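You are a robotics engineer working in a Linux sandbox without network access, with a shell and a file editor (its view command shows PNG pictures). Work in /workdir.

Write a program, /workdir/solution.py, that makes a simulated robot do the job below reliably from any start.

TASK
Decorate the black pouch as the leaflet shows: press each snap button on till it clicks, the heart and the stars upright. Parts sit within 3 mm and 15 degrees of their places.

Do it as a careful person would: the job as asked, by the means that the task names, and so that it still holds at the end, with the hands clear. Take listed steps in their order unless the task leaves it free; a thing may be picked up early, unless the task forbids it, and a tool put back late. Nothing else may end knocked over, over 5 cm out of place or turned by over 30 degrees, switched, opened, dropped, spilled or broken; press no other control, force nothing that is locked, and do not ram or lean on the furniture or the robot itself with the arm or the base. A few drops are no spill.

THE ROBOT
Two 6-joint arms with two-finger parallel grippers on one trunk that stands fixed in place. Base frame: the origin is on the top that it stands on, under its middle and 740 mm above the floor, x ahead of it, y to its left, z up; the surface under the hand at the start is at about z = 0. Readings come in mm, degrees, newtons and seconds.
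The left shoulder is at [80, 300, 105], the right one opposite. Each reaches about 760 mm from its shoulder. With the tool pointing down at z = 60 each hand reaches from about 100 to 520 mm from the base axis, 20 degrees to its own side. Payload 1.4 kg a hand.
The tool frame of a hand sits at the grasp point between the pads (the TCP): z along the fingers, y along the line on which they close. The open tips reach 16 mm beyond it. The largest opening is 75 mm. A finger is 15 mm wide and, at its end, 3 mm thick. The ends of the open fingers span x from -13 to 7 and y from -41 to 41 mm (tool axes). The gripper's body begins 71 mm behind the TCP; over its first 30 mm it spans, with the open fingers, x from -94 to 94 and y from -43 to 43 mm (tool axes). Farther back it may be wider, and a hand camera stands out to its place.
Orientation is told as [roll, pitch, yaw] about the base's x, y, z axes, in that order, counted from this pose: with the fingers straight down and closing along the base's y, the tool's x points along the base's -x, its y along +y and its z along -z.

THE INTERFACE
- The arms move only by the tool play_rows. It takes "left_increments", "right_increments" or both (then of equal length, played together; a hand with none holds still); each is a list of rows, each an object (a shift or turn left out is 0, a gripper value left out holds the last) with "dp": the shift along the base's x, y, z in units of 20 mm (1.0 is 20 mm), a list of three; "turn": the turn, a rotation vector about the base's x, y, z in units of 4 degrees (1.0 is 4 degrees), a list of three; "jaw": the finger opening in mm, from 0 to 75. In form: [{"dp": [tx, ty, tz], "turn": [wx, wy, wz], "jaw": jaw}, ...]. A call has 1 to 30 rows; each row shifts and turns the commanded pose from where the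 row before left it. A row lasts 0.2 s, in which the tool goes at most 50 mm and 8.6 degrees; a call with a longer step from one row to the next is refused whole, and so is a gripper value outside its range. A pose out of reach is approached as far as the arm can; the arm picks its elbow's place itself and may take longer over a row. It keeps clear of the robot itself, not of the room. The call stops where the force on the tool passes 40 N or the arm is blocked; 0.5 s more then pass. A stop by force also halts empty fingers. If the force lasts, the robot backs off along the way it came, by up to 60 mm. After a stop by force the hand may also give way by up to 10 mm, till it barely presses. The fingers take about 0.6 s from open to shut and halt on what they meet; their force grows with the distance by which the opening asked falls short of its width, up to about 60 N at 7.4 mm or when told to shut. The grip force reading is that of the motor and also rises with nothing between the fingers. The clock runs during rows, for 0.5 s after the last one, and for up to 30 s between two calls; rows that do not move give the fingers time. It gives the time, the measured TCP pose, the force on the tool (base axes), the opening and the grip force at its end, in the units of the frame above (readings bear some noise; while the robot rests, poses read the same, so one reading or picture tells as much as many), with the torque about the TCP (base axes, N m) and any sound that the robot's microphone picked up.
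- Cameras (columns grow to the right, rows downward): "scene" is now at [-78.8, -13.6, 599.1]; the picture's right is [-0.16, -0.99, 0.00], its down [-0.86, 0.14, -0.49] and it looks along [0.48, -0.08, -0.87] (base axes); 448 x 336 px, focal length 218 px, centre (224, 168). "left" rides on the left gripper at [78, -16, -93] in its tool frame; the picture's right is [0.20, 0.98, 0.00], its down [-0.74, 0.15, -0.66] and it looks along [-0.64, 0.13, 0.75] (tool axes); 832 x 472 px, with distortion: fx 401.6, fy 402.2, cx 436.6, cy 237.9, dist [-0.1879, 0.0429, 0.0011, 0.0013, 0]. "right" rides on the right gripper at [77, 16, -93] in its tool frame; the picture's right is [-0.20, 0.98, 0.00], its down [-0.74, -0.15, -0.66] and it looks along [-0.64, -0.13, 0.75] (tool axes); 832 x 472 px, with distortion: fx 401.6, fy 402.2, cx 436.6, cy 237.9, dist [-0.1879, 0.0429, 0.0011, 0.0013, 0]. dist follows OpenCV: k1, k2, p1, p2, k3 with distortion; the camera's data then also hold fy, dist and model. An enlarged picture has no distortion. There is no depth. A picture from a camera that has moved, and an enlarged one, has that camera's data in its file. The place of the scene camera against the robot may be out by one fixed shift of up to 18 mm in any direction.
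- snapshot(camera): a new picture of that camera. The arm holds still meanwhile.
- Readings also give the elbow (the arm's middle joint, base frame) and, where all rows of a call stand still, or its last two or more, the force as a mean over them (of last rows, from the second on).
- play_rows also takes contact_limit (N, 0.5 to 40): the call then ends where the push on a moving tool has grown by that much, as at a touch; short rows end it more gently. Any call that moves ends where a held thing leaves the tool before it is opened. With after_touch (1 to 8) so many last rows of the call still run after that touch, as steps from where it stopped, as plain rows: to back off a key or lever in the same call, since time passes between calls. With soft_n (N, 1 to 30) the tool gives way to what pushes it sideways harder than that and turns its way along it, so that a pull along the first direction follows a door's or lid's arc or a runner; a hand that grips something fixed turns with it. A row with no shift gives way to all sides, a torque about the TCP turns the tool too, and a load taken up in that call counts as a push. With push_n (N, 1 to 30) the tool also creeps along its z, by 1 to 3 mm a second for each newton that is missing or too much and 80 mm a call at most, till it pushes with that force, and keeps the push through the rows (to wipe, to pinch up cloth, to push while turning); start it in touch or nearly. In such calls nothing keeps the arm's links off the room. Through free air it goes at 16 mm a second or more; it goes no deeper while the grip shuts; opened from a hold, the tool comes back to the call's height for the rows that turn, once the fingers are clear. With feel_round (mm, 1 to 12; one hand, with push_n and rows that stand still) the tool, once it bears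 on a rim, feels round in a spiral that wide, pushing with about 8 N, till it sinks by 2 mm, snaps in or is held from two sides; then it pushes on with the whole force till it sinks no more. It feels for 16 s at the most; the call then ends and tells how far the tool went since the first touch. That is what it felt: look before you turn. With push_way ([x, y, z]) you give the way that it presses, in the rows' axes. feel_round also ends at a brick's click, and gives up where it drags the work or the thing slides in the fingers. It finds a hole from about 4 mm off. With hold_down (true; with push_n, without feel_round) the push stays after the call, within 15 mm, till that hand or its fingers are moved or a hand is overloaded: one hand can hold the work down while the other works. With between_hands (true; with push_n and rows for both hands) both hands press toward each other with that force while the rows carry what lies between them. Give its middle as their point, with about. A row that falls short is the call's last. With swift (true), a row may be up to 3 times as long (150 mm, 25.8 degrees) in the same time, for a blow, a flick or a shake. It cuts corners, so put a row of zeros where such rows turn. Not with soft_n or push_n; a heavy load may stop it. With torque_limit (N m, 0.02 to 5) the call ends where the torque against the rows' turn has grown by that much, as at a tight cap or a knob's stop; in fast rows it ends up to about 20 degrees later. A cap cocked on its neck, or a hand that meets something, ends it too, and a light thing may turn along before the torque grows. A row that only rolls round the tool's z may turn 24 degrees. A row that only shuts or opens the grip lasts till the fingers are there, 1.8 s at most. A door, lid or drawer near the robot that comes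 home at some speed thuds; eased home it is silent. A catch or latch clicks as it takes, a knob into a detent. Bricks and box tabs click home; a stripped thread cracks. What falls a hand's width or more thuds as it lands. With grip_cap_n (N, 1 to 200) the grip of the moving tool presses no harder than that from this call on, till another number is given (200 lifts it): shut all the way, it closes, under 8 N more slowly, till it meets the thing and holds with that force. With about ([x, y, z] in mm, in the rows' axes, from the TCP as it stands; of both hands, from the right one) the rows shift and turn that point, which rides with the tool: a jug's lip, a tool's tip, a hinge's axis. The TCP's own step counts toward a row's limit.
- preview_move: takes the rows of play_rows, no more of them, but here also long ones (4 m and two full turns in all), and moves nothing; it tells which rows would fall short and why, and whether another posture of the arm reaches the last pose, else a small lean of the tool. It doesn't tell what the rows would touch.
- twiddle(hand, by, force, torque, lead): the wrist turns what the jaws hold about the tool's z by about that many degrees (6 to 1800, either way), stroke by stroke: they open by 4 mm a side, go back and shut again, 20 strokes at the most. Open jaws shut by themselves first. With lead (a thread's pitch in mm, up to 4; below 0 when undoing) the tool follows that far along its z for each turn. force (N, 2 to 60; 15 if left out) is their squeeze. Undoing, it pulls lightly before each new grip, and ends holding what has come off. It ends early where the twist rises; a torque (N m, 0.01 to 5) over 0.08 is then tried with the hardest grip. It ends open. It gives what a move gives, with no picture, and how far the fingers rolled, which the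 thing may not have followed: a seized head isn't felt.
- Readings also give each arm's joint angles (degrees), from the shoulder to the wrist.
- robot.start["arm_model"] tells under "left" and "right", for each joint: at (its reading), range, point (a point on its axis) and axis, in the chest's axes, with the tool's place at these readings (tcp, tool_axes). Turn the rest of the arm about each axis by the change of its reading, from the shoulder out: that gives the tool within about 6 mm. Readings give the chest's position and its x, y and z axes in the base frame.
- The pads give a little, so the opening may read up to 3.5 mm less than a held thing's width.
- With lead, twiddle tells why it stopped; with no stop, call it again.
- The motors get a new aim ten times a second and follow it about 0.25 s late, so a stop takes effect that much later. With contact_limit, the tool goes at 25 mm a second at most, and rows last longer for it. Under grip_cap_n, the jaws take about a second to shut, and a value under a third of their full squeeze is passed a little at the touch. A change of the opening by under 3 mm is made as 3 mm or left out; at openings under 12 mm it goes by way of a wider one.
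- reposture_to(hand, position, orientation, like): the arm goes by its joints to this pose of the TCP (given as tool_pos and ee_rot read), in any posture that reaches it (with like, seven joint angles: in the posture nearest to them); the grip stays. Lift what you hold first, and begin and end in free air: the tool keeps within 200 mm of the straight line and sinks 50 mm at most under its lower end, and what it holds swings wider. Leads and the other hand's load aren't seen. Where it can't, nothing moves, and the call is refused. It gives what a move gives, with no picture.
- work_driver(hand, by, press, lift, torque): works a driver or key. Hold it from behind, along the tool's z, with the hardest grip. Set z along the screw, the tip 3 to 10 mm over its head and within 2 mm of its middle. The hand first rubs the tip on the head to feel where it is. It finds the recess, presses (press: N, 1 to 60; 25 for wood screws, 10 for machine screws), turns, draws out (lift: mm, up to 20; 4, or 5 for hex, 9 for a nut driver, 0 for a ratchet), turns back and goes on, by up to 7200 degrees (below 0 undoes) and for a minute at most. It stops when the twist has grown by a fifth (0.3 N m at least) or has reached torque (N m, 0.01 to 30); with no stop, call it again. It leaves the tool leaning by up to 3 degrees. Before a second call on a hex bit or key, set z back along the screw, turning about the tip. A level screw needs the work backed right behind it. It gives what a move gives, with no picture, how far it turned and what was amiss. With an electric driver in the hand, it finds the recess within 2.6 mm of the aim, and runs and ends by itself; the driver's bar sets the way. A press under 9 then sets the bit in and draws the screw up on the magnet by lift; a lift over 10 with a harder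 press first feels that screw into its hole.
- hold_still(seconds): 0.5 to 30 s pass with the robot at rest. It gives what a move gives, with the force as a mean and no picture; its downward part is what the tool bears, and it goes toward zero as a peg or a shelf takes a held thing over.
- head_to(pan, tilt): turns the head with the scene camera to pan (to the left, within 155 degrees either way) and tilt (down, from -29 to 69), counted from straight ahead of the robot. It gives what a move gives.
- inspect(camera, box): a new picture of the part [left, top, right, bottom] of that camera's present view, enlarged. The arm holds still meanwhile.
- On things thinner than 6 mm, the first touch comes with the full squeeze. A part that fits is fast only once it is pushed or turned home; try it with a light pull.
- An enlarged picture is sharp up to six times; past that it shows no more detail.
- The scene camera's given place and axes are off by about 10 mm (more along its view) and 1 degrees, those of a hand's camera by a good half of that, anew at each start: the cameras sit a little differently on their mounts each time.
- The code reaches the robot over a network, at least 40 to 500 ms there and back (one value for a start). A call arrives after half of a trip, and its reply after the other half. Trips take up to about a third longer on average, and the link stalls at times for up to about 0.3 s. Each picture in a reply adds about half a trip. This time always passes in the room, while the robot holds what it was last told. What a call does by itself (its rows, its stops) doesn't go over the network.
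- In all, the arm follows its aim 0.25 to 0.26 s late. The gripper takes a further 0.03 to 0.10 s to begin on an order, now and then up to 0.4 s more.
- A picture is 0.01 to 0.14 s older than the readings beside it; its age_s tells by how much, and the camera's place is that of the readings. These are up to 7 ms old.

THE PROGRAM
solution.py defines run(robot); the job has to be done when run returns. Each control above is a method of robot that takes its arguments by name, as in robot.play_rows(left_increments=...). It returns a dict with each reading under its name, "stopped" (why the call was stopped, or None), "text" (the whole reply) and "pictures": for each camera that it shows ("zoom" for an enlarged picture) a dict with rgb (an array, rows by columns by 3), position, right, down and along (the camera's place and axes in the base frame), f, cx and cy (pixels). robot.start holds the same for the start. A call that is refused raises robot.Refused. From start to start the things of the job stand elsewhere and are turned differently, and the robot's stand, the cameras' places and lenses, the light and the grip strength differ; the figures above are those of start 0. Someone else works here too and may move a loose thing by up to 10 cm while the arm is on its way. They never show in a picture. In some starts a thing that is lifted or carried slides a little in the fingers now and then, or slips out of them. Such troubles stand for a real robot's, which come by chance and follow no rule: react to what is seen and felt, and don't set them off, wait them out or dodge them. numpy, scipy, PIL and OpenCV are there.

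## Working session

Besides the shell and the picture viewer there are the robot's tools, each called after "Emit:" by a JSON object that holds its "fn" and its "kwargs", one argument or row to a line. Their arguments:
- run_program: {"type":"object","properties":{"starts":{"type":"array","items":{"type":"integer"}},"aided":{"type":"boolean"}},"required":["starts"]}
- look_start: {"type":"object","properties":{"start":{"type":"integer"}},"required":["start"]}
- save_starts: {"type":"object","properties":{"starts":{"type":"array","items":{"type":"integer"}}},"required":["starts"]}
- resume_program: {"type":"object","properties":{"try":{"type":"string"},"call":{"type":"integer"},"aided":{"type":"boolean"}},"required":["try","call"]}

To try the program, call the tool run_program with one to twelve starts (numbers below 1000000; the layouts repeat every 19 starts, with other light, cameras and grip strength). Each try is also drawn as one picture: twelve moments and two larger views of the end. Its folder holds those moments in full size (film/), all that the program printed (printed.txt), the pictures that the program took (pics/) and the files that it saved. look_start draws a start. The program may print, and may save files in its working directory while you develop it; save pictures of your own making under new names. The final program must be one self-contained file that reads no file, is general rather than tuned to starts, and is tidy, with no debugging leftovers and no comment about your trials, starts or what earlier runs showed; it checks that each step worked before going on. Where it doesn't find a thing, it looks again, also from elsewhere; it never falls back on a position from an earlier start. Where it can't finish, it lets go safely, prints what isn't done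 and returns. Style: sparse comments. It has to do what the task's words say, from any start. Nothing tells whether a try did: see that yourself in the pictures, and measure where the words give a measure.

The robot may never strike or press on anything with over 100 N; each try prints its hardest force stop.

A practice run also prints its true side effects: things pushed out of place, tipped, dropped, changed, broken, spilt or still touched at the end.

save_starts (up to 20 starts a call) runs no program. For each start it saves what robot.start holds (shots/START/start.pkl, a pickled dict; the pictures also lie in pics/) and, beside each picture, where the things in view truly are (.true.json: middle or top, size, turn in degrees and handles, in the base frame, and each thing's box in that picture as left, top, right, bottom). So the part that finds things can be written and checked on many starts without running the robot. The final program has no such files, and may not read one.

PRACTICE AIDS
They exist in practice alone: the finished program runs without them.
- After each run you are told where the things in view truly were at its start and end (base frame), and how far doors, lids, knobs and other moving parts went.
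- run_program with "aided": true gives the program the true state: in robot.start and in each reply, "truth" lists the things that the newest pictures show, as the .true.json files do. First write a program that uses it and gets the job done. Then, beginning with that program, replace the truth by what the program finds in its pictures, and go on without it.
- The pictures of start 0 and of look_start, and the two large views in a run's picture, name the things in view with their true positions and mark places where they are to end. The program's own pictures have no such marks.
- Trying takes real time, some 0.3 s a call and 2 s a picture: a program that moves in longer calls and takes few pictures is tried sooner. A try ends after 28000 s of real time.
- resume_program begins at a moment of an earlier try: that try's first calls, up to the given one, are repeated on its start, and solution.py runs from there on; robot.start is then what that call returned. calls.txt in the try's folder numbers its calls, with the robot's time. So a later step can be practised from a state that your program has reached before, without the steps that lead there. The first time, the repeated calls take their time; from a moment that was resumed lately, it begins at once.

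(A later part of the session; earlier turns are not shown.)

```bash
cd /workdir; cat src/i_job.py
```

```text
# ---------------------------------------------------------------- the job

Lead = namedtuple("Lead", "likeness kind place from_scene")
EXPECTED = 4.0
ROLLS = (0, 35, -35, 70, -70, 105, -105)
GOOD_FIT = 0.68


class Job:
    def __init__(self, robot):
        self.link, self.room = Link(robot), Room()
        self.arms = [Arm(self.link, self.room, hand) for hand in SIDE]
        self.lens = View(robot.start["pictures"]["scene"])
        self.balance = mat_balance(self.lens, self.lens.pose, grid((110, 0), (60, 200), 8, 0).reshape(-1, 3))
        self.ready = []
        self.active = None
        self.pouch, self.pouch_key = None, 0
        self.seated, self.doubts = {}, []
        self.leads = []
        self.start_step()
        self.note_arms()

    def start_step(self):
        self.relays = self.topples = self.vain_searches = 0
        self.tried, self.snaps = [], self.link.snaps
        for arm in self.arms:
            arm.setbacks = 0

    # ---- the two arms

    def note_arms(self):
        for arm, other in zip(self.arms, self.arms[::-1]):
            arm.neighbour = skeleton(other.hand, other.joints_now() if other.home is None else other.joints(other.standing(other.home)))

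    def choose_home(self, arm, azimuths):
        """A place out of the way, as early in the list as the wall allows."""
        for azimuth in azimuths:
            stance = np.array([azimuth * SIDE[arm.hand], 230 if abs(azimuth) > 40 else 200, 125, 0, 0, 0])
            goal = arm.standing(stance)
            if arm.strain(goal) < 8 and arm.route(goal)[1] < 8:
                return stance
        return np.array([arm.joints_now()[0], 200, 130, 0, 0, 0])

    def use(self, arm):
        """Make way for an arm, or with None for the scene camera."""
        if self.active not in (None, arm):
            self.active.travel(self.active.standing(self.active.home))
        self.active = arm
        if arm and arm not in self.ready:
            self.find_fingers(arm)
            self.ready.append(arm)
            if self.pouch is not None and self.visit_pouch(arm, [self.pouch[:3, 3]]):
                self.circle_pouch(arm)

    def find_fingers(self, arm):
        """Find where the camera truly sits on the hand, and its colour cast, over bare mat."""
        choices = []
        for azimuth in range(-75, 76, 15):
            for radius in (240, 290, 340):
                pose = arm.standing([azimuth, radius, 85, 0, 0, 0])
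                bare = min(self.room.at(self.room.open, apply(pose, (-50, y, 0))) for y in (-55, 0, 55))
                choices.append((arm.strain(pose, 75) + (60 - min(bare, 60)) + abs(azimuth) / 50, pose))
        best = 0.0, None
        for _, pose in sorted(choices, key=lambda choice: choice[0])[:12:2]:
            arm.travel(pose, jaw=75)
            tool = inv(arm.eye_read)
            view = arm.zoom(apply(tool, (0, 0, 8)), 34)
            tool, share = fit_fingers(view, tool, arm.gap())
            note('fingers', h=arm.hand, tool=tool, share=share)
            if share > best[0]:
                best = share, tool
                arm.balance = mat_balance(view, arm.camera(), apply(frame(pose[:3, :3], pose[:3, 3] * [1, 1, 0]), grid((-40, 0), (40, 40), 4, 0)).reshape(-1, 3))
            if share > 0.93:
                break
        if best[0] < 0.6:
            raise Setback(f"the {arm.hand} camera doesn't show the fingertips clearly")
        arm.eye = inv(best[1])

    # ---- looking from the head

    def scene(self, pan, tilt, zoom=1.0):
        self.link.call("head_to", pan=pan, tilt=tilt)
        middle = self.lens.size / 2
        view = self.link.picture("scene", None if zoom == 1 else np.r_[middle - middle / zoom, middle + middle / zoom])
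        self.room.add(view, self.balance, robot_mask(view, {arm.hand: arm.joints_now() for arm in self.arms}))
        note('scene', J={arm.hand: arm.joints_now() for arm in self.arms}, zoom=zoom)
        return view

    def begin(self):
        """Map the table, park the arms and find the pouch."""
        for arm in self.arms:
            arm.home, self.active = None, arm
            arm.travel(arm.standing([np.clip(arm.joints_now()[0], -20, 20), 200, 130, 0, 0, 0]))
            self.note_arms()
        for tilt, pans in ((52, (25, -25)), (52, (0, 60, -60)), (38, (0, 45, -45))):
            for pan in pans:
                self.scene(pan, tilt)
            if self.room.find_bounds():
                break
        for arm in self.arms:
            self.active = arm
            arm.home = self.choose_home(arm, (130, 110, 90, 70, 50, 20, 0, -15) if self.room.wall else ())
            arm.travel(arm.standing(arm.home))
            self.note_arms()
        self.active = None
        self.survey()
        for place in self.room.dark_places():
            arm = self.nearest_arm(place)
            self.use(arm)
            if self.visit_pouch(arm, [place]):
                return self.circle_pouch(arm)
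        raise Setback("the pouch isn't to be seen")

    def survey(self):
        self.use(None)
        self.leads = [lead for lead in self.leads if not lead.from_scene]
        views = [self.scene(pan, tilt, 2.0) for pan, tilt in ((55, 46), (0, 62), (-55, 46))]
        self.room.find_bounds()
        for view in views:
            self.add_leads(view, view.pose, self.balance, True)

    def add_leads(self, view, camera, balance, from_scene):
        for kind, place, likeness, mat in spot_buttons(view, camera, balance):
            on_pouch = self.pouch is not None and beyond_pouch(self.pouch, place) < 15
            likeness *= 0.15 + 0.85 * max(mat, 0.5 * on_pouch)
            higher = on_plane(frame(None, camera[:3, 3]), place - camera[:3, 3], SOCKET_TOP + 7)
            if likeness > 0.1 and self.room.open_table(place) and not self.is_seated(kind, higher, 16):
                self.leads.append(Lead(likeness, kind, place, from_scene))

    def is_seated(self, kind, place, radius):
        """Whether what is seen at a place may be a button that is on the pouch already."""
        return any(norm((apply(self.pouch, SOCKETS[step]) - place)[:2]) < radius * (1.5 if STEPS[step][0] == kind else 1)
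                   for step in self.seated)

    # ---- the pouch

    def look_from(self, arm, place, height, rolls=ROLLS, backs=(12,)):
        """The cost and the best pose for looking at a place."""
        azimuth = heading(place - foot(arm.hand))
        best = 3 * BARRED, None
        for back in backs:
            for roll in rolls:
                for tilt in (0, -12, -24, 12, 24):
                    rot = rz(azimuth + roll) @ ry(tilt) @ DOWN
                    pose = frame(rot, place * [1, 1, 0] + rz(azimuth + roll)[:, 0] * (back + 0.9 * height * np.tan(np.radians(tilt))) + height * UP)
                    cost = arm.strain(pose, 75) + abs(roll) / 60 + abs(tilt) / 10 + abs(back - backs[0]) / 15
                    best = min(best, (cost, pose), key=lambda choice: choice[0])
            if best[0] < 6:
                break
        return best

    def find_pouch(self, arm, view, seated, middle):
        """The camera's pose in the pouch's frame and the sockets' shares, or None."""
        camera = arm.camera()
        fits = [search_pouch(view, camera, arm.balance, middle, 210, seated)]
        if self.pouch is not None:
            fits.append(fit_pouch(view, inv(self.pouch) @ camera, seated))
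        quality, pose, shares = fit_pouch(view, max(fits, key=lambda fit: fit[0])[1], seated)
        note('pouch', h=arm.hand, q=quality, pose=pose, seated=dict(seated), cam=camera, shares=shares)
        unmoved = self.pouch is not None and norm(twist(inv(self.pouch) @ camera @ inv(pose))) < 6
        return (pose, shares) if quality > (2.8 if unmoved else 3.8) else None

    def see_pouch(self, arm, middle=None):
        """Measure the pouch from where the hand is; gives the picture, or None."""
        view = arm.look()
        middle = self.pouch[:2, 3] if middle is None else middle
        found = self.find_pouch(arm, view, self.seated, middle)
        if found is None:
            return None
        seen = arm.camera() @ inv(found[0])
        first = not any(flat for *_, flat, _ in arm.sights)
        if not first and (norm((seen - self.pouch)[:2, 3]) > 14 or abs(turn_of(seen @ inv(self.pouch))[2]) > 5):
            self.pouch_key += 1
        tie = middle if first and norm(seen[:2, 3] - middle) < 45 else None
        arm.learn(inv(found[0]), ("pouch", self.pouch_key), True, tie)
        self.pouch = arm.camera() @ inv(found[0])
        return view

    def visit_pouch(self, arm, places):
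        """Go and look for the pouch at some places."""
        for place in places:
            for rolls in (ROLLS, (60, -60, 90, -90)):
                cost, pose = self.look_from(arm, place, 90, rolls, (0, -50, -100, -150, -200))
                if cost < BARRED:
                    arm.travel(pose, jaw=None if arm.width else 75)
                    if self.see_pouch(arm, place[:2]):
                        return True
        return False

    def circle_pouch(self, arm):
        """See the pouch from both sides, which shows an arm its errors."""
        for rolls in ((45, 25, 65), (-45, -25, -65)):
            cost, pose = self.look_from(arm, self.pouch[:3, 3], 70, rolls, (0, -50, -100))
            if cost < 20:
                arm.travel(pose)
                self.see_pouch(arm)

    def regain_pouch(self, arm):
        if not self.visit_pouch(arm, [self.pouch[:3, 3]]):
            self.survey()
            self.use(arm)
            if not self.visit_pouch(arm, self.room.dark_places()):
                raise Setback("the pouch isn't to be seen")

    # ---- finding a button

    def nearest_arm(self, place):
        choices = [(self.look_from(arm, place, TRAVEL, backs=(12, -30, -80))[0] + norm((place - foot(arm.hand))[:2]) / 100
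                    + 2 * (arm is not self.active) + arm.reluctance() / 4, arm) for arm in self.arms]
        return min(choices, key=lambda choice: choice[0])[1]

    def floor_at(self, place):
        return 14.0 * (beyond_pouch(self.pouch, place) < 0)

    def measure(self, arm, kind, place):
        """How well a button of that kind fits what the hand's camera shows at a place, and its pose in the camera's frame."""
        camera = arm.camera()
        view = arm.zoom(apply(inv(camera), place), 26)
        hues, image = hue_map(view, arm.balance), chroma_map(view, kind)
        scale = view.f[0] / apply(inv(camera), place)[2]
        masks = []
        for strict in (False, True)[:1 + (kind == "star")]:
            labels, largest = patches(colour_map(hues, kind, strict), 2.5 * scale)
            masks += [labels == k for k in largest[:2] if 30 < (labels == k).sum() / scale ** 2 < 900]
        best = 0.0, None
        for tipped in (False, True):
            for mask in masks:
                pose, quality = measure_button(view, image, mask, SHAPES[kind], camera, self.floor_at(place), tipped)
                if abs(wrap(np.median(wrap(hues[0][mask] - COLOURS[kind][0])))) < 0.65 * COLOURS[kind][1]:
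                    best = max(best, (quality - 0.03 * tipped, pose), key=lambda fit: fit[0])
            if best[0] > 0.84:
                break
        note('measure', h=arm.hand, kind=kind, q=best[0], pose=best[1], cam=camera, balance=arm.balance, place=place)
        return best[0], stud_side(view, best[1]) if kind == "star" and best[0] > GOOD_FIT else best[1]

    def peer(self, arm, lead, rolls):
        """Look for a lead's button from one side. Gives how well it shows and its pose."""
        _, kind, place, from_scene = lead
        for _ in range(2):
            cost, pose = self.look_from(arm, place, TRAVEL, rolls, (12, -30, -80))
            if cost >= BARRED:
                break
            arm.travel(pose, jaw=75)
            before = len(self.leads)
            self.add_leads(arm.look(), arm.camera(), arm.balance, False)
            near = [new for new in self.leads[before:] if new.kind == kind and norm((new.place - place)[:2]) < 70]
            if not near:
                break
            spot = max(near, key=lambda new: new.likeness - norm((new.place - place)[:2]) / 100).place
            quality, local = self.measure(arm, kind, spot)
            if quality > GOOD_FIT:
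                button = arm.camera() @ local
                if self.is_seated(kind, button[:3, 3], 9):
                    break
                if lean_of(button) < 25 and abs(button[2, 3]) < 7:
                    arm.learn(local, object(), False, place if from_scene and norm((spot - place)[:2]) < 40 else None)
                if plainness(kind, inv(local)[:3, 3]) < 0.3:
                    quality = GOOD_FIT + quality / 20
                return quality, arm.camera() @ local
            if norm((spot - place)[:2]) < 22:
                return quality, None
            place, from_scene = spot, False
        return 0.0, None

    def examine(self, arm, lead):
        """Go and look for a lead's button, from more sides if it ought to be there or shows ill. Gives its pose, or None."""
        self.use(arm)
        best = 0.0, None
        for rolls in (ROLLS, (70, 105, 35), (-70, -105, -35)):
            best = max(best, self.peer(arm, lead, rolls), key=lambda sight: sight[0])
            if best[0] > 0.76 or (best[0] < 0.52 and lead.likeness < EXPECTED):
                break
        return best[1]

    def leads_for(self, kind):
        """The places where a button may be, the likeliest first."""
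        taken = [max((lead for lead in self.leads if lead.kind == other), key=lambda lead: lead.likeness, default=None)
                 for other in COLOURS if other not in (kind, "star")]

        def worth(lead):
            claimed = any(other and 0.5 < other.likeness and norm(other.place - lead.place) < 14 for other in taken)
            return (lead.likeness + 0.3 * lead.from_scene) * (0.4 if claimed else 1)

        return sorted((lead for lead in self.leads if lead.kind == kind), key=worth, reverse=True)

    def expect(self, kind, place):
        self.leads.append(Lead(EXPECTED, kind, np.r_[place[:2], 10.0], False))
        return self.leads[-1]

    def forget(self, kind, place, radius):
        self.leads = [lead for lead in self.leads if kind not in (None, lead.kind) or norm((lead.place - place)[:2]) > radius]

    def sweep(self):
        """Look over the table with the hands' cameras, a picture at each turn."""
        for arm in sorted(self.arms, key=lambda arm: arm is not self.active):
            for azimuth, radius, roll in ((75, 215, 0), (25, 215, 0), (-25, 215, 0), (-70, 215, 0), (40, 230, 100), (40, 230, -100), (-40, 230, -100), (110, 215, 0)):
                pose = arm.standing([azimuth * SIDE[arm.hand], radius, 135, 0, 0, roll * SIDE[arm.hand]])
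                if arm.strain(pose, 75) < 20 and arm.route(pose)[1] < 20:
                    self.use(arm)
                    arm.travel(pose, jaw=0)
                    self.add_leads(arm.look(), arm.camera(), arm.balance, False)
< truncated lines 304-438 >
...me(None, (0, 0, -18 * (k == 0))), (2, 2, 1) if k else 4)
            held, _ = self.refit(arm, kind, inv(arm.pose()) @ button, (4, 4, 4, 1.5, 1.5, 4), search, True)
            if held is None or norm(turn_of(inv(button) @ arm.pose() @ held)) > 25:
                raise Setback(f"the {kind} button doesn't lie as it did")
            button = arm.pose() @ held
            miss = (held @ aim)[:3, 3]
            if not free and miss[2] > 5:
                raise Setback(f"the {arm.hand} hand has met something")
            if not free:
                least = back + max(miss[2], 0) + 0.5
            if (np.abs(miss) < np.array([2.2, 2.5, 1.4 if free else 3.0]) * (1 + max(0, k - 1) / 5)).all():
                break
        else:
            raise Setback(f"the fingers don't get round the {kind} button")
        arm.trim(miss[1])
        held, arm.width = inv(arm.pose()) @ button, width
        arm.jaw(0)
        note('shut', miss=miss, gap=arm.gap(), held=held)
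        if not width - 4.5 < arm.gap() < width + 2.5:
            arm.let_go()
            raise Setback(f"the fingers didn't shut on the {kind} button")
        self.forget(kind, button[:3, 3], 50)
        self.forget(None, button[:3, 3], 18)
        arm.held, arm.surety = held, 0.0
        arm.climb(shifted(arm.pose(), 14 * UP))
        self.check_hold(arm, kind)

    def fetch(self, step):
        """Find a step's button and pick it up. Gives the arm that holds it."""
        kind = STEPS[step][0]
        arm, button = self.locate(kind)
        while on_edge(button) and self.topples < 2 and self.topple(arm, kind, button):
            arm, button = self.locate(kind)
        taker, grasp, width = self.choose_grasp(step, button, self.arms)
        if taker is not arm:
            button = self.examine(taker, self.expect(kind, apply(button, SHAPES[kind].middle)))
            if button is None:
                raise Setback(f"the {kind} button isn't where it was")
            taker, grasp, width = self.choose_grasp(step, button, [taker])
        self.take(taker, kind, button, grasp, width)
        return taker

    # ---- putting it down

    def bare_spots(self, arm):
        """Places on the mat near an arm that have room round them."""
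        room = self.room
        return [spot for spot in room.cells[::7, ::7].reshape(-1, 3) if room.at(room.open, spot) > 40
                and norm(spot - foot(arm.hand)) < 520 and room.at(room.outside, spot) < -70 and room.open_table(spot)
                and all(norm((lead.place - spot)[:2]) > 50 for lead in self.leads if lead.likeness > 0.5)
                and beyond_pouch(self.pouch, spot) > 40]

    def put_away(self, arm, kind):
        """Put down what the fingers hold, however it sits in them."""
        choices = []
        for spot in self.bare_spots(arm):
            pose = frame(rz(heading(spot - foot(arm.hand))) @ DOWN, spot + (TIP + 20) * UP)
            choices.append((arm.strain(pose) + norm(spot - arm.pose()[:3, 3]) / 100 - min(self.room.at(self.room.open, spot), 80) / 20, pose))
        cost, pose = min(choices, key=lambda choice: choice[0], default=(BARRED, None))
        if cost > BARRED / 2:
            raise Setback(f"there is no room to put the {kind} button down")
        arm.travel(pose)
        arm.glide(pose)
        arm.push(2, 10)
        self.expect(kind, pose[:3, 3])
        arm.let_go()

    def set_down(self, arm, step):
        """Put the held button on the bare mat, as upright as may be, where it is handier."""
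        kind, held, width = STEPS[step][0], arm.held, arm.width
        lean = angle(held[:3, 2], -UP)
        spots = self.bare_spots(arm)
        finishers = []
        for other in self.arms:
            for price, grasp, wide, name in grasps(kind, resting(kind, rx(-HEART_LEAN * (kind == "heart")), np.zeros(3))):
                if name[1] in (-18, 0, 18) and all(name != f[4] or other is not f[1] for f in finishers):
                    finishers.append((price + best_seat(other, step, inv(grasp), wide, self.pouch, self.seated)[0], other, grasp, wide, name))
        _, other, grasp, wide, _ = min(finishers, key=lambda finisher: finisher[0])
        spots.sort(key=lambda spot: max(abs(norm(spot - foot(a.hand)) - 300) for a in (arm, other)) - 0.7 * min(self.room.at(self.room.open, spot), 110))
        period = SHAPES[kind].period or 18
        best = (3 * BARRED,)
        for spot in spots[:14]:
            after = [other.strain(tool, wide + OPENING) + abs(other.joints(tool)[5]) / 50 if other.joints(tool) is not None else BARRED
                     for tool in (resting(kind, rz(spin), spot) @ grasp for spin in SPINS)]
            for slant in {min(lean, most) for most in (25, 33, 41)}:
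                for spin in SPINS:
                    rot = rz(spin) @ DOWN @ align(turn(unit(np.cross(-UP, held[:3, 2])) * slant) @ -UP, -UP)
                    button = resting(kind, rot @ held[:3, :3], spot)
                    tool = button @ inv(held)
                    cost = arm.strain(tool, width + 7) + 0.5 * (lean - slant)
                    if cost < min(best[0], BARRED):
                        turned = round(heading(button[:3, 0]) / 18)
                        cost += arm.strain(arm.raised(tool), width) + abs(arm.joints(tool)[5]) / 80 - 0.05 * min(self.room.at(self.room.open, spot), 90)
                        cost += min(after[(turned + k) % len(SPINS)] for k in range(0, len(SPINS), period // 18)) / (1 if lean < 60 else 20)
                        best = min(best, (cost, button), key=lambda choice: choice[0])
        self.relays += 1
        if best[0] >= 2 * BARRED:
            return self.put_away(arm, kind)
        tool, spot = best[1] @ inv(held), apply(best[1], SHAPES[kind].middle)
        note('relay', kind=kind, h=arm.hand, button=best[1], cost=best[0], lean=lean)
        arm.travel(tool)
        self.check_hold(arm, kind)
        tool = resting(kind, (tool @ arm.held)[:3, :3], spot) @ inv(arm.held)
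        arm.glide(shifted(tool, 9 * UP))
        arm.push(2, 8)
        self.expect(kind, spot)
        arm.let_go()

    # ---- pressing it on

    def seat_for(self, arm, step):
        """The best seat for the held button, or None if it had better be taken anew."""
        if angle(arm.held[:3, 2], -UP) > 33 or lowest_tip(arm.held, arm.gap()) < -1.5:
            return None
        cost, seat = best_seat(arm, step, arm.held, arm.width, self.pouch, self.seated)
        return seat if cost < min(self.relay_price() + 5, BARRED) else None

    def hover(self, arm, step, seat):
        """Bring the held button over its socket and measure both. Gives the seat, or None as seat_for does."""
        for _ in range(5):
            if seat is None:
                seat = self.seat_for(arm, step)
                if seat is None:
                    return None
                arm.travel(self.pouch @ seat @ inv(arm.held))
            base = self.pouch @ seat @ inv(arm.held)
            arm.creep(base, 19, 1.5, 3)
            if not self.see_pouch(arm):
                self.regain_pouch(arm)
                seat = None
                continue
            self.check_hold(arm, STEPS[step][0])
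            goal = self.pouch @ seat @ inv(arm.held)
            off, turned = norm((goal - base)[:3, 3]), norm(turn_of(goal @ inv(base)))
            if off > 25 or turned > 12 or arm.strain(goal, arm.gap()) >= BARRED or self.seat_for(arm, step) is None:
                seat = None
            elif off < 8 and turned < 6:
                return seat
        raise Setback(f"the {STEPS[step][0]} button doesn't come to rest over its socket")

    def push_in(self, arm, base, forces):
        """Lower the stud on to the socket and push till it snaps, which it tells; the hand ends unloaded."""
        snaps = self.link.snaps
        arm.creep(base, 2.5, 0.4)
        arm.trim((inv(arm.pose()) @ shifted(base, 2.5 * UP))[1, 3])
        note('aimed', miss=inv(base) @ arm.pose())
        for force in forces:
            if self.link.snaps == snaps:
                arm.push(force, 8)
                note('push', force=force, text=self.link.state['text'], z=(arm.pose() - base)[2, 3], F=arm.reading('wrist_force'))
        arm.push(1, 10)
        return self.link.snaps > snaps

    def stud_depth(self, arm, step):
        """How far the stud seems to be from the level of the socket's top along the line of sight, or None."""
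        found = self.find_pouch(arm, arm.look(), self.seated, self.pouch[:2, 3])
        self.check_hold(arm, STEPS[step][0])
        if found is None:
            return None
        tool, held = found[0] @ inv(arm.eye), arm.held
        sight = unit((held - arm.eye)[:3, 3])
        note('touch', stud=inv(frame(None, SOCKETS[step])) @ tool @ held, deeper=(SOCKET_TOP - (tool @ held)[2, 3]) / (tool[:3, :3] @ sight)[2])
        return (SOCKET_TOP - (tool @ held)[2, 3]) / (tool[:3, :3] @ sight)[2]

    def lift_off(self, arm, step):
        """Lift the button after a push that didn't snap. False if the pouch comes along."""
        arm.play([{}])
        arm.ease()
        low = arm.pose()[2, 3]
        arm.climb(shifted(arm.pose(), 18 * UP))
        depth = self.stud_depth(arm, step)
        return depth is None or depth > 2 or arm.pose()[2, 3] < low + 10

    def press(self, arm, step):
        """Press the held button on. False if it has to be taken anew."""
        seat, deeper = None, 0.0
        for attempt, aside in enumerate(((0, 0), (0, 0), (0, 0), (0, 1.5), (0, -1.5))):
            seat = self.hover(arm, step, seat)
            if seat is None:
                return False
            stud = shifted(arm.held, deeper * unit((arm.held - arm.eye)[:3, 3]) + (*aside, 0))
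            note('attempt', deeper=deeper)
            snaps, stuck = self.link.snaps, False
            try:
                if not self.push_in(arm, self.pouch @ seat @ inv(stud), (14, 24 if attempt < 2 else 30)):
                    # The stud rests on the socket's top, which tells how far from the camera it truly is.
                    deeper = np.clip(self.stud_depth(arm, step) or deeper, -6, 6)
                    stuck = not self.lift_off(arm, step)
                if stuck:
                    arm.push(24, 10)
                    arm.push(1, 10)
            finally:
                self.pouch_key += 1
                if stuck or self.link.snaps > snaps:
                    self.seated[step] = heading(seat[:3, 0])
            if step in self.seated:
                note('snapped', step=step, held=arm.held, eye=arm.eye, spin=self.seated[step])
                return True
            if angle(arm.held[:3, 2], -UP) > 22 or lowest_tip(arm.held, arm.gap()) < 0:
                break
        return False

    def confirm(self, arm, step):
        """See that a button has stayed on, in its place and upright."""
        kind, view = STEPS[step][0], self.see_pouch(arm)
        seat = self.pouch @ seated_pose(step, self.seated[step])
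        button = self.refit(arm, kind, inv(arm.pose()) @ seat, (1.5, 1.5, 1.5, 2, 2, 8), 3)[0] if view else None
        note('confirm', step=step, kind=kind, seat=seat, button=None if button is None else arm.pose() @ button, cam=inv(self.pouch) @ arm.camera())
        others = {other: spin for other, spin in self.seated.items() if other != step}
        loose = self.link.snaps == self.snaps
        if button is not None:
            off = inv(seat) @ arm.pose() @ button
            self.seated[step] += heading(off[:3, 0]) * (SHAPES[kind] is not ROUND)
            if norm(off[:2, 3]) < 3 and abs(wrap(self.seated[step], SHAPES[kind].period or 1)) < 15:
                return
        elif view:
            found = self.find_pouch(arm, view, others, self.pouch[:2, 3])
            loose |= bool(found and found[1][step] > 0.75)
        if loose:
            self.seated, self.snaps = others, self.link.snaps
            self.expect(kind, seat[:3, 3])
            raise Setback(f"the {kind} button didn't stay on")
        self.doubts.append(step)

    # ---- the whole

    def holder(self):
        return next((arm for arm in self.arms if arm.width), None)

    def do_step(self, step):
        while step not in self.seated:
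            if self.vain_searches > 2:
                raise Setback(f"no loose {STEPS[step][0]} button is to be seen")
            if self.relays > 7:
                raise Setback(f"the {STEPS[step][0]} button doesn't go on")
            arm = self.holder() or self.fetch(step)
            self.use(arm)
            if arm.held is None:
                self.put_away(arm, STEPS[step][0])
            elif not self.press(arm, step):
                self.set_down(arm, step)
        if self.holder():
            self.holder().let_go()
        self.confirm(self.active, step)

    def recover(self, step):
        """Get the working hand clear after a setback, and see whether it still holds its button."""
        arm = self.active
        if arm is None:
            return
        arm.setbacks += 1
        if arm.width and step in self.seated:
            arm.push(1, 10)
            return arm.let_go()
        if arm.width:
            arm.jaw(0)
            if arm.gap() < 5:
                self.expect(STEPS[step][0], arm.pose()[:3, 3])
                arm.held = arm.width = None
        if arm.pose()[2, 3] < 45:
            arm.back_off()
        arm.rise()

    def insist(self, action, step):
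        """Do something, trying again after setbacks."""
        for _ in range(12):
            try:
                return action()
            except TROUBLES as trouble:
                reason = trouble
                note('setback', text=traceback.format_exc() if not isinstance(trouble, Setback) else str(trouble), step=step)
            with suppress(*TROUBLES):
                self.recover(step)
        raise Setback(reason)

    def decorate(self):
        self.insist(self.begin, 0)
        for step in range(len(STEPS)):
            self.start_step()
            self.insist(lambda: self.do_step(step), step)

    def finish(self):
        """Leave nothing in the hands, park them and say what isn't done."""
        left = [step for step in range(len(STEPS)) if step not in self.seated]
        step = left[0] if left else len(STEPS) - 1
        with suppress(Setback):
            self.insist(lambda: self.holder() and self.put_away(self.holder(), STEPS[step][0]), step)
        if all(arm.home is not None for arm in self.arms):
            with suppress(Setback):
                self.insist(lambda: self.use(None), step)
        for step in left:
            print(f"Not done: the {STEPS[step][0]} button is not on.")
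        for step in self.doubts:
            print(f"The {STEPS[step][0]} button snapped in, but no picture confirmed its place and turn.")
        if not left:
            print("All ten buttons snapped in.")


def run(robot):
    job = Job(robot)
    try:
        job.decorate()
    except Setback as setback:
        print(f"Stopped: {setback}.")
    job.finish()
```

```bash
cd /workdir; sed -n 245,400p src/i_job.py
```

```text
            arm.travel(pose, jaw=75)
            before = len(self.leads)
            self.add_leads(arm.look(), arm.camera(), arm.balance, False)
            near = [new for new in self.leads[before:] if new.kind == kind and norm((new.place - place)[:2]) < 70]
            if not near:
                break
            spot = max(near, key=lambda new: new.likeness - norm((new.place - place)[:2]) / 100).place
            quality, local = self.measure(arm, kind, spot)
            if quality > GOOD_FIT:
                button = arm.camera() @ local
                if self.is_seated(kind, button[:3, 3], 9):
                    break
                if lean_of(button) < 25 and abs(button[2, 3]) < 7:
                    arm.learn(local, object(), False, place if from_scene and norm((spot - place)[:2]) < 40 else None)
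                if plainness(kind, inv(local)[:3, 3]) < 0.3:
                    quality = GOOD_FIT + quality / 20
                return quality, arm.camera() @ local
            if norm((spot - place)[:2]) < 22:
                return quality, None
            place, from_scene = spot, False
        return 0.0, None

    def examine(self, arm, lead):
        """Go and look for a lead's button, from more sides if it ought to be there or shows ill. Gives its pose, or None."""
        self.use(arm)
        best = 0.0, None
        for rolls in (ROLLS, (70, 105, 35), (-70, -105, -35)):
            best = max(best, self.peer(arm, lead, rolls), key=lambda sight: sight[0])
            if best[0] > 0.76 or (best[0] < 0.52 and lead.likeness < EXPECTED):
                break
        return best[1]

    def leads_for(self, kind):
        """The places where a button may be, the likeliest first."""
        taken = [max((lead for lead in self.leads if lead.kind == other), key=lambda lead: lead.likeness, default=None)
                 for other in COLOURS if other not in (kind, "star")]

        def worth(lead):
            claimed = any(other and 0.5 < other.likeness and norm(other.place - lead.place) < 14 for other in taken)
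            return (lead.likeness + 0.3 * lead.from_scene) * (0.4 if claimed else 1)

        return sorted((lead for lead in self.leads if lead.kind == kind), key=worth, reverse=True)

    def expect(self, kind, place):
        self.leads.append(Lead(EXPECTED, kind, np.r_[place[:2], 10.0], False))
        return self.leads[-1]

    def forget(self, kind, place, radius):
        self.leads = [lead for lead in self.leads if kind not in (None, lead.kind) or norm((lead.place - place)[:2]) > radius]

    def sweep(self):
        """Look over the table with the hands' cameras, a picture at each turn."""
        for arm in sorted(self.arms, key=lambda arm: arm is not self.active):
            for azimuth, radius, roll in ((75, 215, 0), (25, 215, 0), (-25, 215, 0), (-70, 215, 0), (40, 230, 100), (40, 230, -100), (-40, 230, -100), (110, 215, 0)):
                pose = arm.standing([azimuth * SIDE[arm.hand], radius, 135, 0, 0, roll * SIDE[arm.hand]])
                if arm.strain(pose, 75) < 20 and arm.route(pose)[1] < 20:
                    self.use(arm)
                    arm.travel(pose, jaw=0)
                    self.add_leads(arm.look(), arm.camera(), arm.balance, False)
                    yield

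    def searches(self):
        """Look further and further; at each turn, the least likeness that is worth a closer look."""
        yield 0.3
        self.survey()
        yield 0.3
        for _ in self.sweep():
            yield 0.3
        yield 0.0

    def locate(self, kind):
        """Find a loose button. Gives the arm that is over it and its pose."""
        expected = [lead for lead in self.leads_for(kind) if lead.likeness == EXPECTED][:1]
        for least in self.searches():
            for _ in range(6):
                leads = [lead for lead in self.leads_for(kind) if lead.likeness > least]
                if not leads:
                    break
                arm = self.nearest_arm(leads[0].place)
                try:
                    button = self.examine(arm, leads[0])
                finally:
                    self.forget(kind, leads[0].place, 30)
                if button is not None:
                    self.forget(kind, button[:3, 3], 30)
                    self.expect(kind, apply(button, SHAPES[kind].middle))
                    return arm, button
        self.leads += expected
        self.vain_searches += 1
        raise Setback(f"no loose {kind} button is to be seen")

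    # ---- taking it

    def neighbours(self, place):
        """The things round a loose button, as place and radius."""
        things = [(lead.place, 13) for lead in self.leads if lead.likeness > 0.5 and 24 < norm((lead.place - place)[:2]) < 70]
        return things + [(apply(self.pouch, SOCKETS[step]), 13) for step in self.seated]

    def topple(self, arm, kind, button):
        """Push over a button that stands on its edge, so that it falls on its stud. False if there is no room for that."""
        middle, way = apply(button, SHAPES[kind].middle), -unit(button[:3, 2] * [1, 1, 0])
        tip = np.r_[middle[:2], apply(button, SHAPES[kind].hull)[:, 2].min() + 15 - 3 * self.topples]
        things, choices = self.neighbours(middle), []
        for spin in SPINS:
            for tilt in (0, -15, 15):
                rot = rz(heading(way) + spin) @ ry(tilt) @ DOWN
                start, end, landing = (frame(rot, tip + along * way - TIP * rot[:, 2]) for along in (-24, 4, 22))
                cost = (arm.strain(start, 0) + arm.strain(end, 0) + arm.strain(start @ frame(None, (0, 0, -28)), 0) + abs(tilt) / 5
                        + 6 * abs(way @ rot[:, 0]) + crowding(start, 0, things) + crowding(landing, 0, things))
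                choices.append((cost, start, end))
        cost, start, end = min(choices, key=lambda choice: choice[0])
        note('topple', kind=kind, h=arm.hand, cost=cost, button=button)
        if cost > 50:
            return False
        self.topples += 1
        arm.travel(start @ frame(None, (0, 0, -28)), jaw=0)
        arm.reach(start, (2, 2, 1.5))
        arm.glide(end, 4.0)
        arm.rise()
        return True

    def choose_grasp(self, step, button, arms):
        """The arm, the tool's pose in the button's frame and the width that suit the whole step best."""
        kind = STEPS[step][0]
        things = self.neighbours(apply(button, SHAPES[kind].middle))
        floor = apply(button, SHAPES[kind].hull)[:, 2].min()
        best, onward = (3 * BARRED,), {}
        for arm in arms:
            for price, grasp, width, name in grasps(kind, button):
                tool = button @ grasp
                cost = price + arm.strain(tool, width + OPENING) + 1.5 * (arm is not self.active)
                if cost >= BARRED or cost + arm.reluctance() >= best[0]:
                    continue
                cost += arm.strain(tool @ frame(None, (0, 0, -26)), width + OPENING) + crowding(tool, width + OPENING, things)
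                cost += (arm.joints(tool)[5] / 80) ** 2 + 6 * sum(norm(turn_of(tool @ inv(old))) < 25 for old in self.tried)
                if floor < 6:
                    cost += squeeze(self.room.at(self.room.wide_open, apply(tool, fingertips(width + OPENING))).min(), 14)
                if (arm, name) not in onward:
                    lean = angle(grasp[:3, 2], -UP)
                    direct = best_seat(arm, step, inv(grasp), width, self.pouch, self.seated)[0] if lean < 30 else BARRED
                    onward[arm, name] = min(direct, self.relay_price() + 0.3 * max(0, lean - 30))
                if cost < BARRED:
                    best = min(best, (cost + onward[arm, name] + arm.reluctance(), arm, grasp, width), key=lambda choice: choice[0])
        if len(best) == 1:
            raise Setback(f"no hand can get at the {kind} button")
        note('grasp', kind=kind, cost=best[0], h=best[1].hand, grasp=best[2], button=button)
        return best[1:]

    def relay_price(self):
        return 22.0 + 15 * self.relays

    def refit(self, arm, kind, held, spread, search, either_side=False):
        """Measure a button anew, from its pose in the tool's frame. Gives that, or None, and the share that fits."""
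        tool = inv(arm.eye)
        view = arm.zoom(apply(tool @ held, SHAPES[kind].middle), 19 + search)
        image, fits = chroma_map(view, kind), []
```

```bash
cd /workdir; cat src/d_button.py src/h_plan.py
```

```text
# ---------------------------------------------------------------- the buttons (origin at the stud's end, z through the face, y upright)

STUD, HEART_LEAN = 3.0, 18.0
MAT = np.array([0.82, 0.94, 1.0])
COLOURS = {"red": (352, 20, 0.45), "orange": (26, 15, 0.45), "yellow": (47, 14, 0.45), "green": (108, 34, 0.4),
           "teal": (176, 20, 0.52), "blue": (216, 22, 0.55), "purple": (263, 28, 0.36),
           "heart": (332, 20, 0.24), "star": (44, 26, 0.14)}


def hue_map(view, balance):
    hsv = cv2.cvtColor(view.rgb * balance.astype(np.float32), cv2.COLOR_RGB2HSV)
    return hsv[..., 0], hsv[..., 1] * hsv[..., 2] / (hsv[..., 2] + 25), hsv[..., 2]


def colour_map(hues, kind, strict=False):
    """The pixels that have a button's colour; strict leaves out the pale ones, such as wood."""
    hue, width, least = COLOURS[kind]
    return (np.abs(wrap(hues[0] - hue)) < width) & (hues[1] > max(least, 0.42 * strict))


def chroma_map(view, kind):
    """How far each pixel leans toward a button's hue; unlike colour_map it keeps edges in their place."""
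    way = np.cos(np.radians(COLOURS[kind][0] - np.array([0, 120, 240])))
    return cv2.GaussianBlur(view.rgb @ way.astype(np.float32), (0, 0), 0.8)


def mat_balance(view, camera, places):
    """Colour gains that take out a camera's cast, going by places where there is mostly mat."""
    pixels = view.project(apply(inv(camera), places))
    colours = view.sample(view.rgb, pixels[None])[0][view.shows(pixels)] + 6
    if len(colours) < 50:
        return np.ones(3)
    colours = colours[colours.sum(1) > 0.6 * np.percentile(colours.sum(1), 90)]
    blue = np.log(colours[:, 2] / colours[:, 0])
    gain = MAT / np.median(colours[np.abs(blue - np.percentile(blue, 70, method="nearest")) < 0.04], 0)
    return gain / gain.mean()


def tints(view, balance):
    """How much bluer and greener than the mat each pixel is, and its brightness, as logarithms."""
    r, g, b = np.log((cv2.GaussianBlur(view.rgb, (0, 0), 0.7) + 6) * balance / MAT).transpose(2, 0, 1)
    return b - r, g - (r + b) / 2, (r + g + b) / 3


def mat_map(tint):
    tinted = (np.abs(tint[0] - 0.02) < 0.085) & (np.abs(tint[1]) < 0.04)
    return tinted & (tint[2] > np.percentile(tint[2][tinted], 75) - 0.9) if tinted.any() else tinted


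def rings(outline, levels):
    return np.array([outline * [scale, scale, 0] + [0, 0, z] for scale, z in levels])


def ring_axes(ring):
    along = unit(np.roll(ring, -1, 0) - np.roll(ring, 1, 0))
    return along, np.cross(along, UP)


def stack_outline(view, pose, stack):
    """The silhouette of like rings, one over the other."""
    along, out = ring_axes(stack[0])
    normals = picture_normals(view, pose, stack[len(stack) // 2], along, out)
    level = (view.project(apply(pose, stack)) * normals).sum(-1).argmax(0)
    return stack[level, np.arange(len(level))], normals


class Shape:
    """layers holds (rings, coloured) from the stud up."""

    def __init__(self, layers, period, rim):
        self.layers, self.period = layers, period
        stud = rings(circle(8), [(2.8, 0)])[0]
        self.hull = np.concatenate([stud, *rings(rim, [(1, STUD)]), *(s.reshape(-1, 3) for s, _ in layers)])
        self.middle = np.array([0, 0, 8.0])

    def draw(self, view, pose, low, scale, size):
        canvas = np.zeros((size, size), np.uint8)
        for stack, coloured in self.layers[::1 if inv(pose)[2, 3] > 8 else -1]:
            pixels = np.clip((view.project(apply(pose, stack)) - low) * scale * 16, -3e4, 3e4).astype(np.int32)
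            if self.period == 0:
                cv2.fillConvexPoly(canvas, cv2.convexHull(pixels.reshape(-1, 2)), coloured, shift=4)
                continue
            for t in np.linspace(0, 1, 9):
                cv2.fillPoly(canvas, [(pixels[0] * (1 - t) + pixels[-1] * t).astype(np.int32)], coloured, shift=4)
        return canvas

    def outline(self, view, pose):
        stack, eye = self.layers[-1][0], inv(pose)[:3, 3]
        points, normals = stack_outline(view, pose, stack)
        if self.period:
            keep = self.smooth
            if self is STAR:
                # Gold seen at a grazing angle mirrors the dark.
                facing = (ring_axes(stack[0])[1] * unit(eye - points)).sum(1)
                keep = keep & ((facing < 0) | (facing > 0.3))
            points, normals = points[keep], normals[keep]
            if self is STAR and abs(unit(eye - self.middle)[2]) < 0.5:
                ridges = rings(stack[0, ::16], [(0.97, z) for z in np.linspace(5, 12, 8)]).reshape(-1, 3)
                points, normals = np.r_[points, ridges], np.r_[normals, picture_normals(view, pose, ridges, UP, ridges * [1, 1, 0])]
            scale = 3 * pose[2, 3] / view.f[0]
            low = view.project(apply(pose, self.middle)) - 72 / scale
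            beside = (view.project(apply(pose, points)) - low) * scale + 2.5 * normals
            keep = view.sample(self.draw(view, pose, low, scale, 144), beside[None])[0] == 0
            return points[keep], normals[keep]
        if eye[2] < 0.2 * norm(eye):
            points, normals = points[:0], normals[:0]
        for ring, way in zip(self.layers[1][0], (-1, 1)):
            along, out = ring_axes(ring)
            near = (out * unit(eye - ring)).sum(1) > 0.2
            if near.any():
                points = np.r_[points, ring[near]]
                normals = np.r_[normals, picture_normals(view, pose, ring[near], along[near], way * UP)]
        return points, normals


def round_shape(band=(5.35, 10.35), dome=(8.92, 11.45, 4.47)):
    radius, centre, height = dome
    cap = [(radius * np.cos(a), centre + height * np.sin(a)) for a in np.linspace(0.135, 1.35, 10)]
    ring = circle(64)
    return Shape([(rings(ring, [(10, STUD), (10, band[0])]), 0), (rings(ring, [(10.05, band[0]), (10.05, band[1])]), 1),
                  (rings(ring, [(10, band[1]), (10, centre)]), 0), (rings(ring, cap), 1)], 0, ring * 10)


def star_shape(outer=14.15, inner=6.8, levels=((1, 3.95), (1, 12.05), (0.96, 13.2))):
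    corners = circle(10) @ rz(90).T * np.tile([outer, inner], 5)[:, None]
    t = np.arange(8)[:, None] / 8
    ring = np.concatenate([a + t * (b - a) for a, b in zip(corners, np.roll(corners, -1, 0))])
    shape = Shape([(rings(ring, levels), 1)], 72, ring)
    shape.smooth = np.arange(80) % 8 > 0
    return shape


def heart_ring(width, height, lift):
    t = np.linspace(0, 2 * np.pi, 2000)
    curve = np.c_[-width * np.sin(t) ** 3, height * (13 * np.cos(t) - 5 * np.cos(2 * t) - 2 * np.cos(3 * t) - np.cos(4 * t)) / 16]
    length = np.r_[0, np.cumsum(norm(np.diff(curve, axis=0)))]
    at = np.arange(80) * length[-1] / 80
    return np.c_[np.interp(at, length, curve[:, 0]), np.interp(at, length, curve[:, 1]) + lift, np.zeros(80)]


def heart_shape(face=(12.95, 12.75, 2.5), levels=((1, 10.5), (0.91, 13.5))):
    body = heart_ring(13.6, 13.6, 2.1)
    shape = Shape([(rings(body, [(1, STUD), (1, 11.0)]), 0), (rings(heart_ring(*face), levels), 1)], 360, body)
    shape.smooth = np.abs(wrap(np.arange(80), 40)) > 2
    return shape


ROUND, STAR = round_shape(), star_shape()
SHAPES = {**dict.fromkeys(COLOURS, ROUND), "star": STAR, "heart": heart_shape()}


def stud_side(view, pose):
    """A star has the same outline from both sides; gives its pose with the stud where the picture shows it."""
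    def colours(at, points):
        return np.log(view.sample(view.rgb, view.project(apply(at, points))[None])[0] + 12)

    stud = rings(circle(16), [(r, z) for r in (0.8, 1.6, 2.4) for z in (0.5, 1.5, 2.5)]).reshape(-1, 3)
    facing = unit(inv(pose)[:3, 3] - STAR.middle)[2]
    both = pose, pose @ frame(ry(180), (0, 0, 17.15))
    near, far = both if facing < 0 else both[::-1]
    middle, face = (np.median(colours(near, points) @ [1, 0, -1]) for points in (stud, circle(24) * 5.8 + 4 * UP))
    if abs(facing) > 0.3 and face > 0.5:
        return near if middle < 0.45 * face else far
    glint, other = (colours(at, stud).mean(1).std() for at in (near, far))
    return near if glint > (other if abs(facing) < 0.3 else 0.22) else far


def lying_turns(shape, tipped):
    """Ways in which a button may lie on the table."""
    spins = np.arange(0, shape.period or 1, 12)
    if not tipped:
        return [rz(spin) @ rx(-HEART_LEAN * (shape.period == 360)) for spin in spins]
    turns = [lean @ rz(spin) for lean in (np.eye(3), rx(180), *(turn(20 * way) for way in circle(10))) for spin in spins]
    return turns + [rz(a) @ rx(90) @ rz(spin) for a in range(0, 360, 15) for spin in spins[::6 if shape is STAR else 3]]


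class Blob:
    """A patch of one colour in a picture, to be compared with a shape."""
    SIZE = 72

    def __init__(self, view, mask, depth):
        self.view = view
        self.middle = np.array([columns.mean(), rows.mean()])
        self.scale = self.SIZE / 54 * depth / view.f[0] / norm(view.rays(self.middle))
        self.low = self.middle - self.SIZE / 2 / self.scale
        self.pixels = grid((35.5, 35.5), (35.5, 35.5), 1, 0)[..., :2] / self.scale + self.low
        self.mask = view.sample(mask.astype(np.float32), self.pixels) > 0.5
        self.hidden = ~view.shows(self.pixels, 0)

    def draw(self, shape, pose):
        return (shape.draw(self.view, pose, self.low, self.scale, self.SIZE) > 0) & ~self.hidden

    def overlap(self, shape, pose):
        drawn = self.draw(shape, pose)
        return (drawn & self.mask).sum() / max(1, (drawn | (self.mask & ~self.hidden)).sum())

    def centred(self, shape, pose):
        """The pose shifted so that the shape's picture has the blob's middle."""
        rows, columns = np.nonzero(self.draw(shape, pose))
        if len(rows) < 10:
            return pose
        off = np.diff(self.view.rays([np.array([columns.mean(), rows.mean()]) / self.scale + self.low, self.middle]), axis=0)[0]
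        return shifted(pose, off * pose[2, 3])


def fit_button(view, image, shape, pose, spread, fingers=None, reaches=(1.5, 1.0, 0.6, 0.5), search=3.0):
    """Fit a shape to a chroma map. fingers is the tool in the camera's frame and its opening."""
    about = frame(None, shape.middle)

    def outline(at):
        at = at @ inv(about)
        points, normals = shape.outline(view, at)
        free = np.ones(len(points), bool)
        if fingers:
            free = ~behind_fingers(view, *fingers, view.project(apply(at, points)), 0.8 * view.f[0] / at[2, 3])
        return points[free] - shape.middle, normals[free]

    pose = pose @ about
    spread = np.r_[spread[:5], spread[5] if shape.period else 0.01]
    points, normals = outline(pose)
    if len(points) < 12:
        return pose @ inv(about), 0.0
    scale = view.f[0] / pose[2, 3]
    shifts = grid((0, 0), (search, search), 0.4, 0).reshape(-1, 1, 3)
    pixels = view.project(apply(pose, points)) + shifts[..., :2] * scale
    steps = view.sample(image, pixels - 0.6 * scale * normals) - view.sample(image, pixels + 0.6 * scale * normals)
    best = (np.sign(steps) * np.sqrt(np.abs(steps))).mean(1).argmax()
    least = max(4.0, 0.08 * np.percentile(steps[best], 80))
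    pose, share = fit_outline(view, image, shifted(pose, shifts[best, 0]), outline, reaches, spread, least)
    return pose @ inv(about), share


def measure_button(view, image, mask, shape, camera, floor=0.0, tipped=False):
    """The pose (in the camera's frame) of the button that a mask shows, and how well it fits, up to 1."""
    place = on_plane(camera, view.rays([columns.mean(), rows.mean()]), floor + 10)
    blob = Blob(view, mask, apply(inv(camera), place)[2])
    guesses = []
    for rot in lying_turns(shape, tipped):
        pose = blob.centred(shape, inv(camera) @ frame(rot, place - rot @ shape.middle))
        guesses.append((blob.overlap(shape, pose), pose))
    fits = []
    for _, pose in sorted(guesses, key=lambda guess: -guess[0])[:5]:
        pose, share = fit_button(view, image, shape, pose, [8, 8, 8, 2, 2, 6], reaches=(3, 2, 1.5, 1, 0.6, 0.5), search=1.6)
        fits.append((0.5 * share + 0.5 * blob.overlap(shape, pose), pose))
    quality, pose = max(fits, key=lambda fit: fit[0])
    return pose, quality


def patches(image, close):
    """The labels of a colour map's patches, gaps of close pixels bridged, and the largest ones' labels."""
    solid = image.astype(np.uint8)
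    size = 2 * int(close / 2) + 1
    joined = cv2.dilate(solid, cv2.getStructuringElement(cv2.MORPH_ELLIPSE, (size, size)))
    count, labels = cv2.connectedComponents(joined)
    labels *= solid
    areas = np.bincount(labels.ravel(), minlength=count)
    return labels, [k for k in 1 + np.argsort(-areas[1:])[:60] if areas[k] > 5]


def colour_spots(view, camera, image, height):
    """Place, area and breadth (mm, across the line of sight) of each patch, were it at that height."""
    labels, largest = patches(image, 1.5 * view.f[0] / camera[2, 3] + 1)
    boxes = ndimage.find_objects(labels)
    for k in largest:
        rows, columns = boxes[k - 1]
        pixels = np.argwhere(labels[rows, columns] == k)[:, ::-1] + [columns.start, rows.start]
        rays = view.rays(pixels.mean(0) + [(0, 0), (1, 0), (0, 1)])
        place = on_plane(camera, rays[0], height)
        if norm(place - camera[:3, 3]) < 1300:
            axes = (unit(rays[1:]) - unit(rays[0])) * norm(place - camera[:3, 3])
            yield place, len(pixels) * norm(np.cross(*axes)), 2 * norm((pixels - pixels.mean(0)) @ axes).max()


def spot_buttons(view, camera, balance):
    """What may be buttons, as kind, place, likeness in size and the share of mat around it."""
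    hues = hue_map(view, balance)
    mat = mat_map(tints(view, balance)).astype(np.float32)
    for kind in COLOURS:
        for strict in (False, True)[:1 + (kind == "star")]:
            for place, size, breadth in colour_spots(view, camera, colour_map(hues, kind, strict), 10):
                if 40 < size < 750 and breadth < 46:
                    around = view.project(apply(inv(camera), place * [1, 1, 0] + circle(24) * 30))
                    yield kind, place, np.exp(-0.5 * (np.log(size / 300) / 0.7) ** 2), view.sample(mat, around[None]).mean()


# ---------------------------------------------------------------- choosing how to hold a button and where to take it

SPINS = range(0, 360, 18)
TILTS = (0, -9, 9, -18, 18, -27, 27, -35, 35, -42, 42)
OPENING = 13.0
EYE = (78, 0, -93)


def holds(kind, upright):
    """Where the pads may meet a button: turn of their line, the point between them, the width there."""
    if kind == "heart":
        slanting = [(way - side * 47.4, np.array([side * 2.6, 2.4, 7.5]), 23.8) for side in (-1, 1) for way in (0, 180)]
        return [(spin, np.array([0, 5.5, 7.5]), 27.2) for spin in (90, 270)] + ([] if upright else slanting)
    if kind == "star":
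        return [(spin + way, rz(spin) @ [0, 4.4, 7.5], 27.0) for spin in range(0, 360, 72) for way in (90, 270)]
    return [(spin, np.array([0, 0, 7.5]), 20.0) for spin in SPINS]


def fingertips(gap):
    return np.concatenate([finger(FINGER_END[:4], gap, side) for side in (-1, 1)])


def lean_of(pose):
    return angle(pose[:3, 2], UP)


def on_edge(pose):
    return 60 < lean_of(pose) < 120


def plainness(kind, eye):
    """How well a button shows from a place in its frame; 0.5 is enough to measure it."""
    facing = unit(eye - SHAPES[kind].middle)[2]
    return {"heart": facing, "star": abs(facing)}.get(kind, facing + 0.5)


def lowest_tip(held, gap):
    """The fingertips' height over the stud's end of a button held at that pose in the tool's frame."""
    return apply(inv(held), fingertips(gap))[:, 2].min()


def drawn_back(kind, button, grasp, width):
    """How far a grasp has to be drawn back to keep the fingertips off the table, and later off the pouch."""
    lowest = {"heart": 2.6, "star": 1.8}.get(kind, 3.2)
    floor = apply(button, SHAPES[kind].hull)[:, 2].min()
    tips = apply(grasp, fingertips(width + OPENING))
    back = (floor + lowest - 0.3 - apply(button, tips)[:, 2].min()) / -(button @ grasp)[2, 2]
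    return max(0.0, back, (lowest + 0.2 - tips[:, 2].min()) / -grasp[2, 2] if lean_of(button) < 35 else 0.0)


def grasps(kind, button):
    """The ways to take a button as it lies: (price, the tool in the button's frame, width, a name for like ways)."""
    upright = lean_of(button) < 35
    depth, weight = (11.5, 0.25) if SHAPES[kind] is ROUND else (10.5, 0.5)
    for spin, middle, width in holds(kind, upright):
        for tilt in TILTS if upright else range(-180, 180, 8):
            rot = rz(spin) @ ry(tilt) @ DOWN
            axes = button[:3, :3] @ rot
            slant, skew = angle(axes[:, 2], -UP), abs(angle(axes[:, 1], UP) - 90)
            if slant > 43 or skew > 24:
                continue
            grasp = frame(rot, middle - rot @ [np.clip(1 - tilt * upright / 9, -2.5, 2.5), 0, depth])
            back = drawn_back(kind, button, grasp, width)
            price = weight * back ** 2 + (skew / 7) ** 2 + (min(abs(tilt), 30) / 14) ** 2 + (slant / 25) ** 2
            if not upright:
                price += 30 * np.clip(0.5 - plainness(kind, apply(grasp, EYE)), 0, 0.7)
            yield price, grasp @ frame(None, (0, 0, -back)), width, (spin % (SHAPES[kind].period or 1), tilt, round(back))


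def seats(step):
    """The button's poses on the pouch that will do, with the stud's end on top of the socket, and their prices."""
    kind = STEPS[step][0]
    spins = {"heart": (0, -5, 5), "star": range(0, 360, 72)}.get(kind, SPINS)
    return [(3.0 * (kind == "heart" and spin != 0), frame(rz(spin), SOCKETS[step])) for spin in spins]


def crowding(tool, gap, things):
    """A cost for fingers that come near things, given as place and radius."""
    tips = apply(tool, np.r_[fingertips(gap), [(-11, s * (gap / 2 + 4), 6) for s in (-1, 1)]])
    room = min((norm((tips - place)[:, :2]).min() - radius for place, radius in things), default=99)
    return squeeze(max(room, 0), 7) + 5 * max(0, min(-room, 4))


def best_seat(arm, step, held, width, pouch, seated):
    """The cost and the seat that suit an arm best, with a button held at that pose in the tool's frame."""
    others = [(apply(pouch, SOCKETS[k]), 10 if SHAPES[STEPS[k][0]] is ROUND else 14) for k in seated]
    marks = apply(pouch, np.delete(SOCKETS, step, 0))
    best = 3 * BARRED, None
    for price, seat in seats(step):
        tool = pouch @ seat @ inv(held)
        # Far out the arm is so soft that a push shoves the stud sideways.
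        cost = price + arm.strain(tool, width) + max(0, norm((tool[:3, 3] - foot(arm.hand))[:2]) - 420) / 6
        if cost < min(best[0], BARRED):
            hover = shifted(tool, 20 * UP)
            ahead, aside, _ = apply(inv(hover), marks).T
            shown = (arm.lens.shows(arm.lens.project(apply(inv(hover @ arm.eye), marks)), 30) & (np.abs(aside) > -1.2 * ahead - 10)).sum()
            cost += (arm.strain(hover, width) + crowding(tool, width + 7, others) + 0.4 * (9 - shown)
                     + (arm.joints(tool)[5] / 70) ** 2)
            best = min(best, (cost, seat), key=lambda choice: choice[0])
    return best


def resting(kind, rot, place):
    """A button's pose with its middle over a place and its lowest point on the table."""
    shape = SHAPES[kind]
    return frame(rot, (*(place - rot @ shape.middle)[:2], -(shape.hull @ rot[2]).min()))
```

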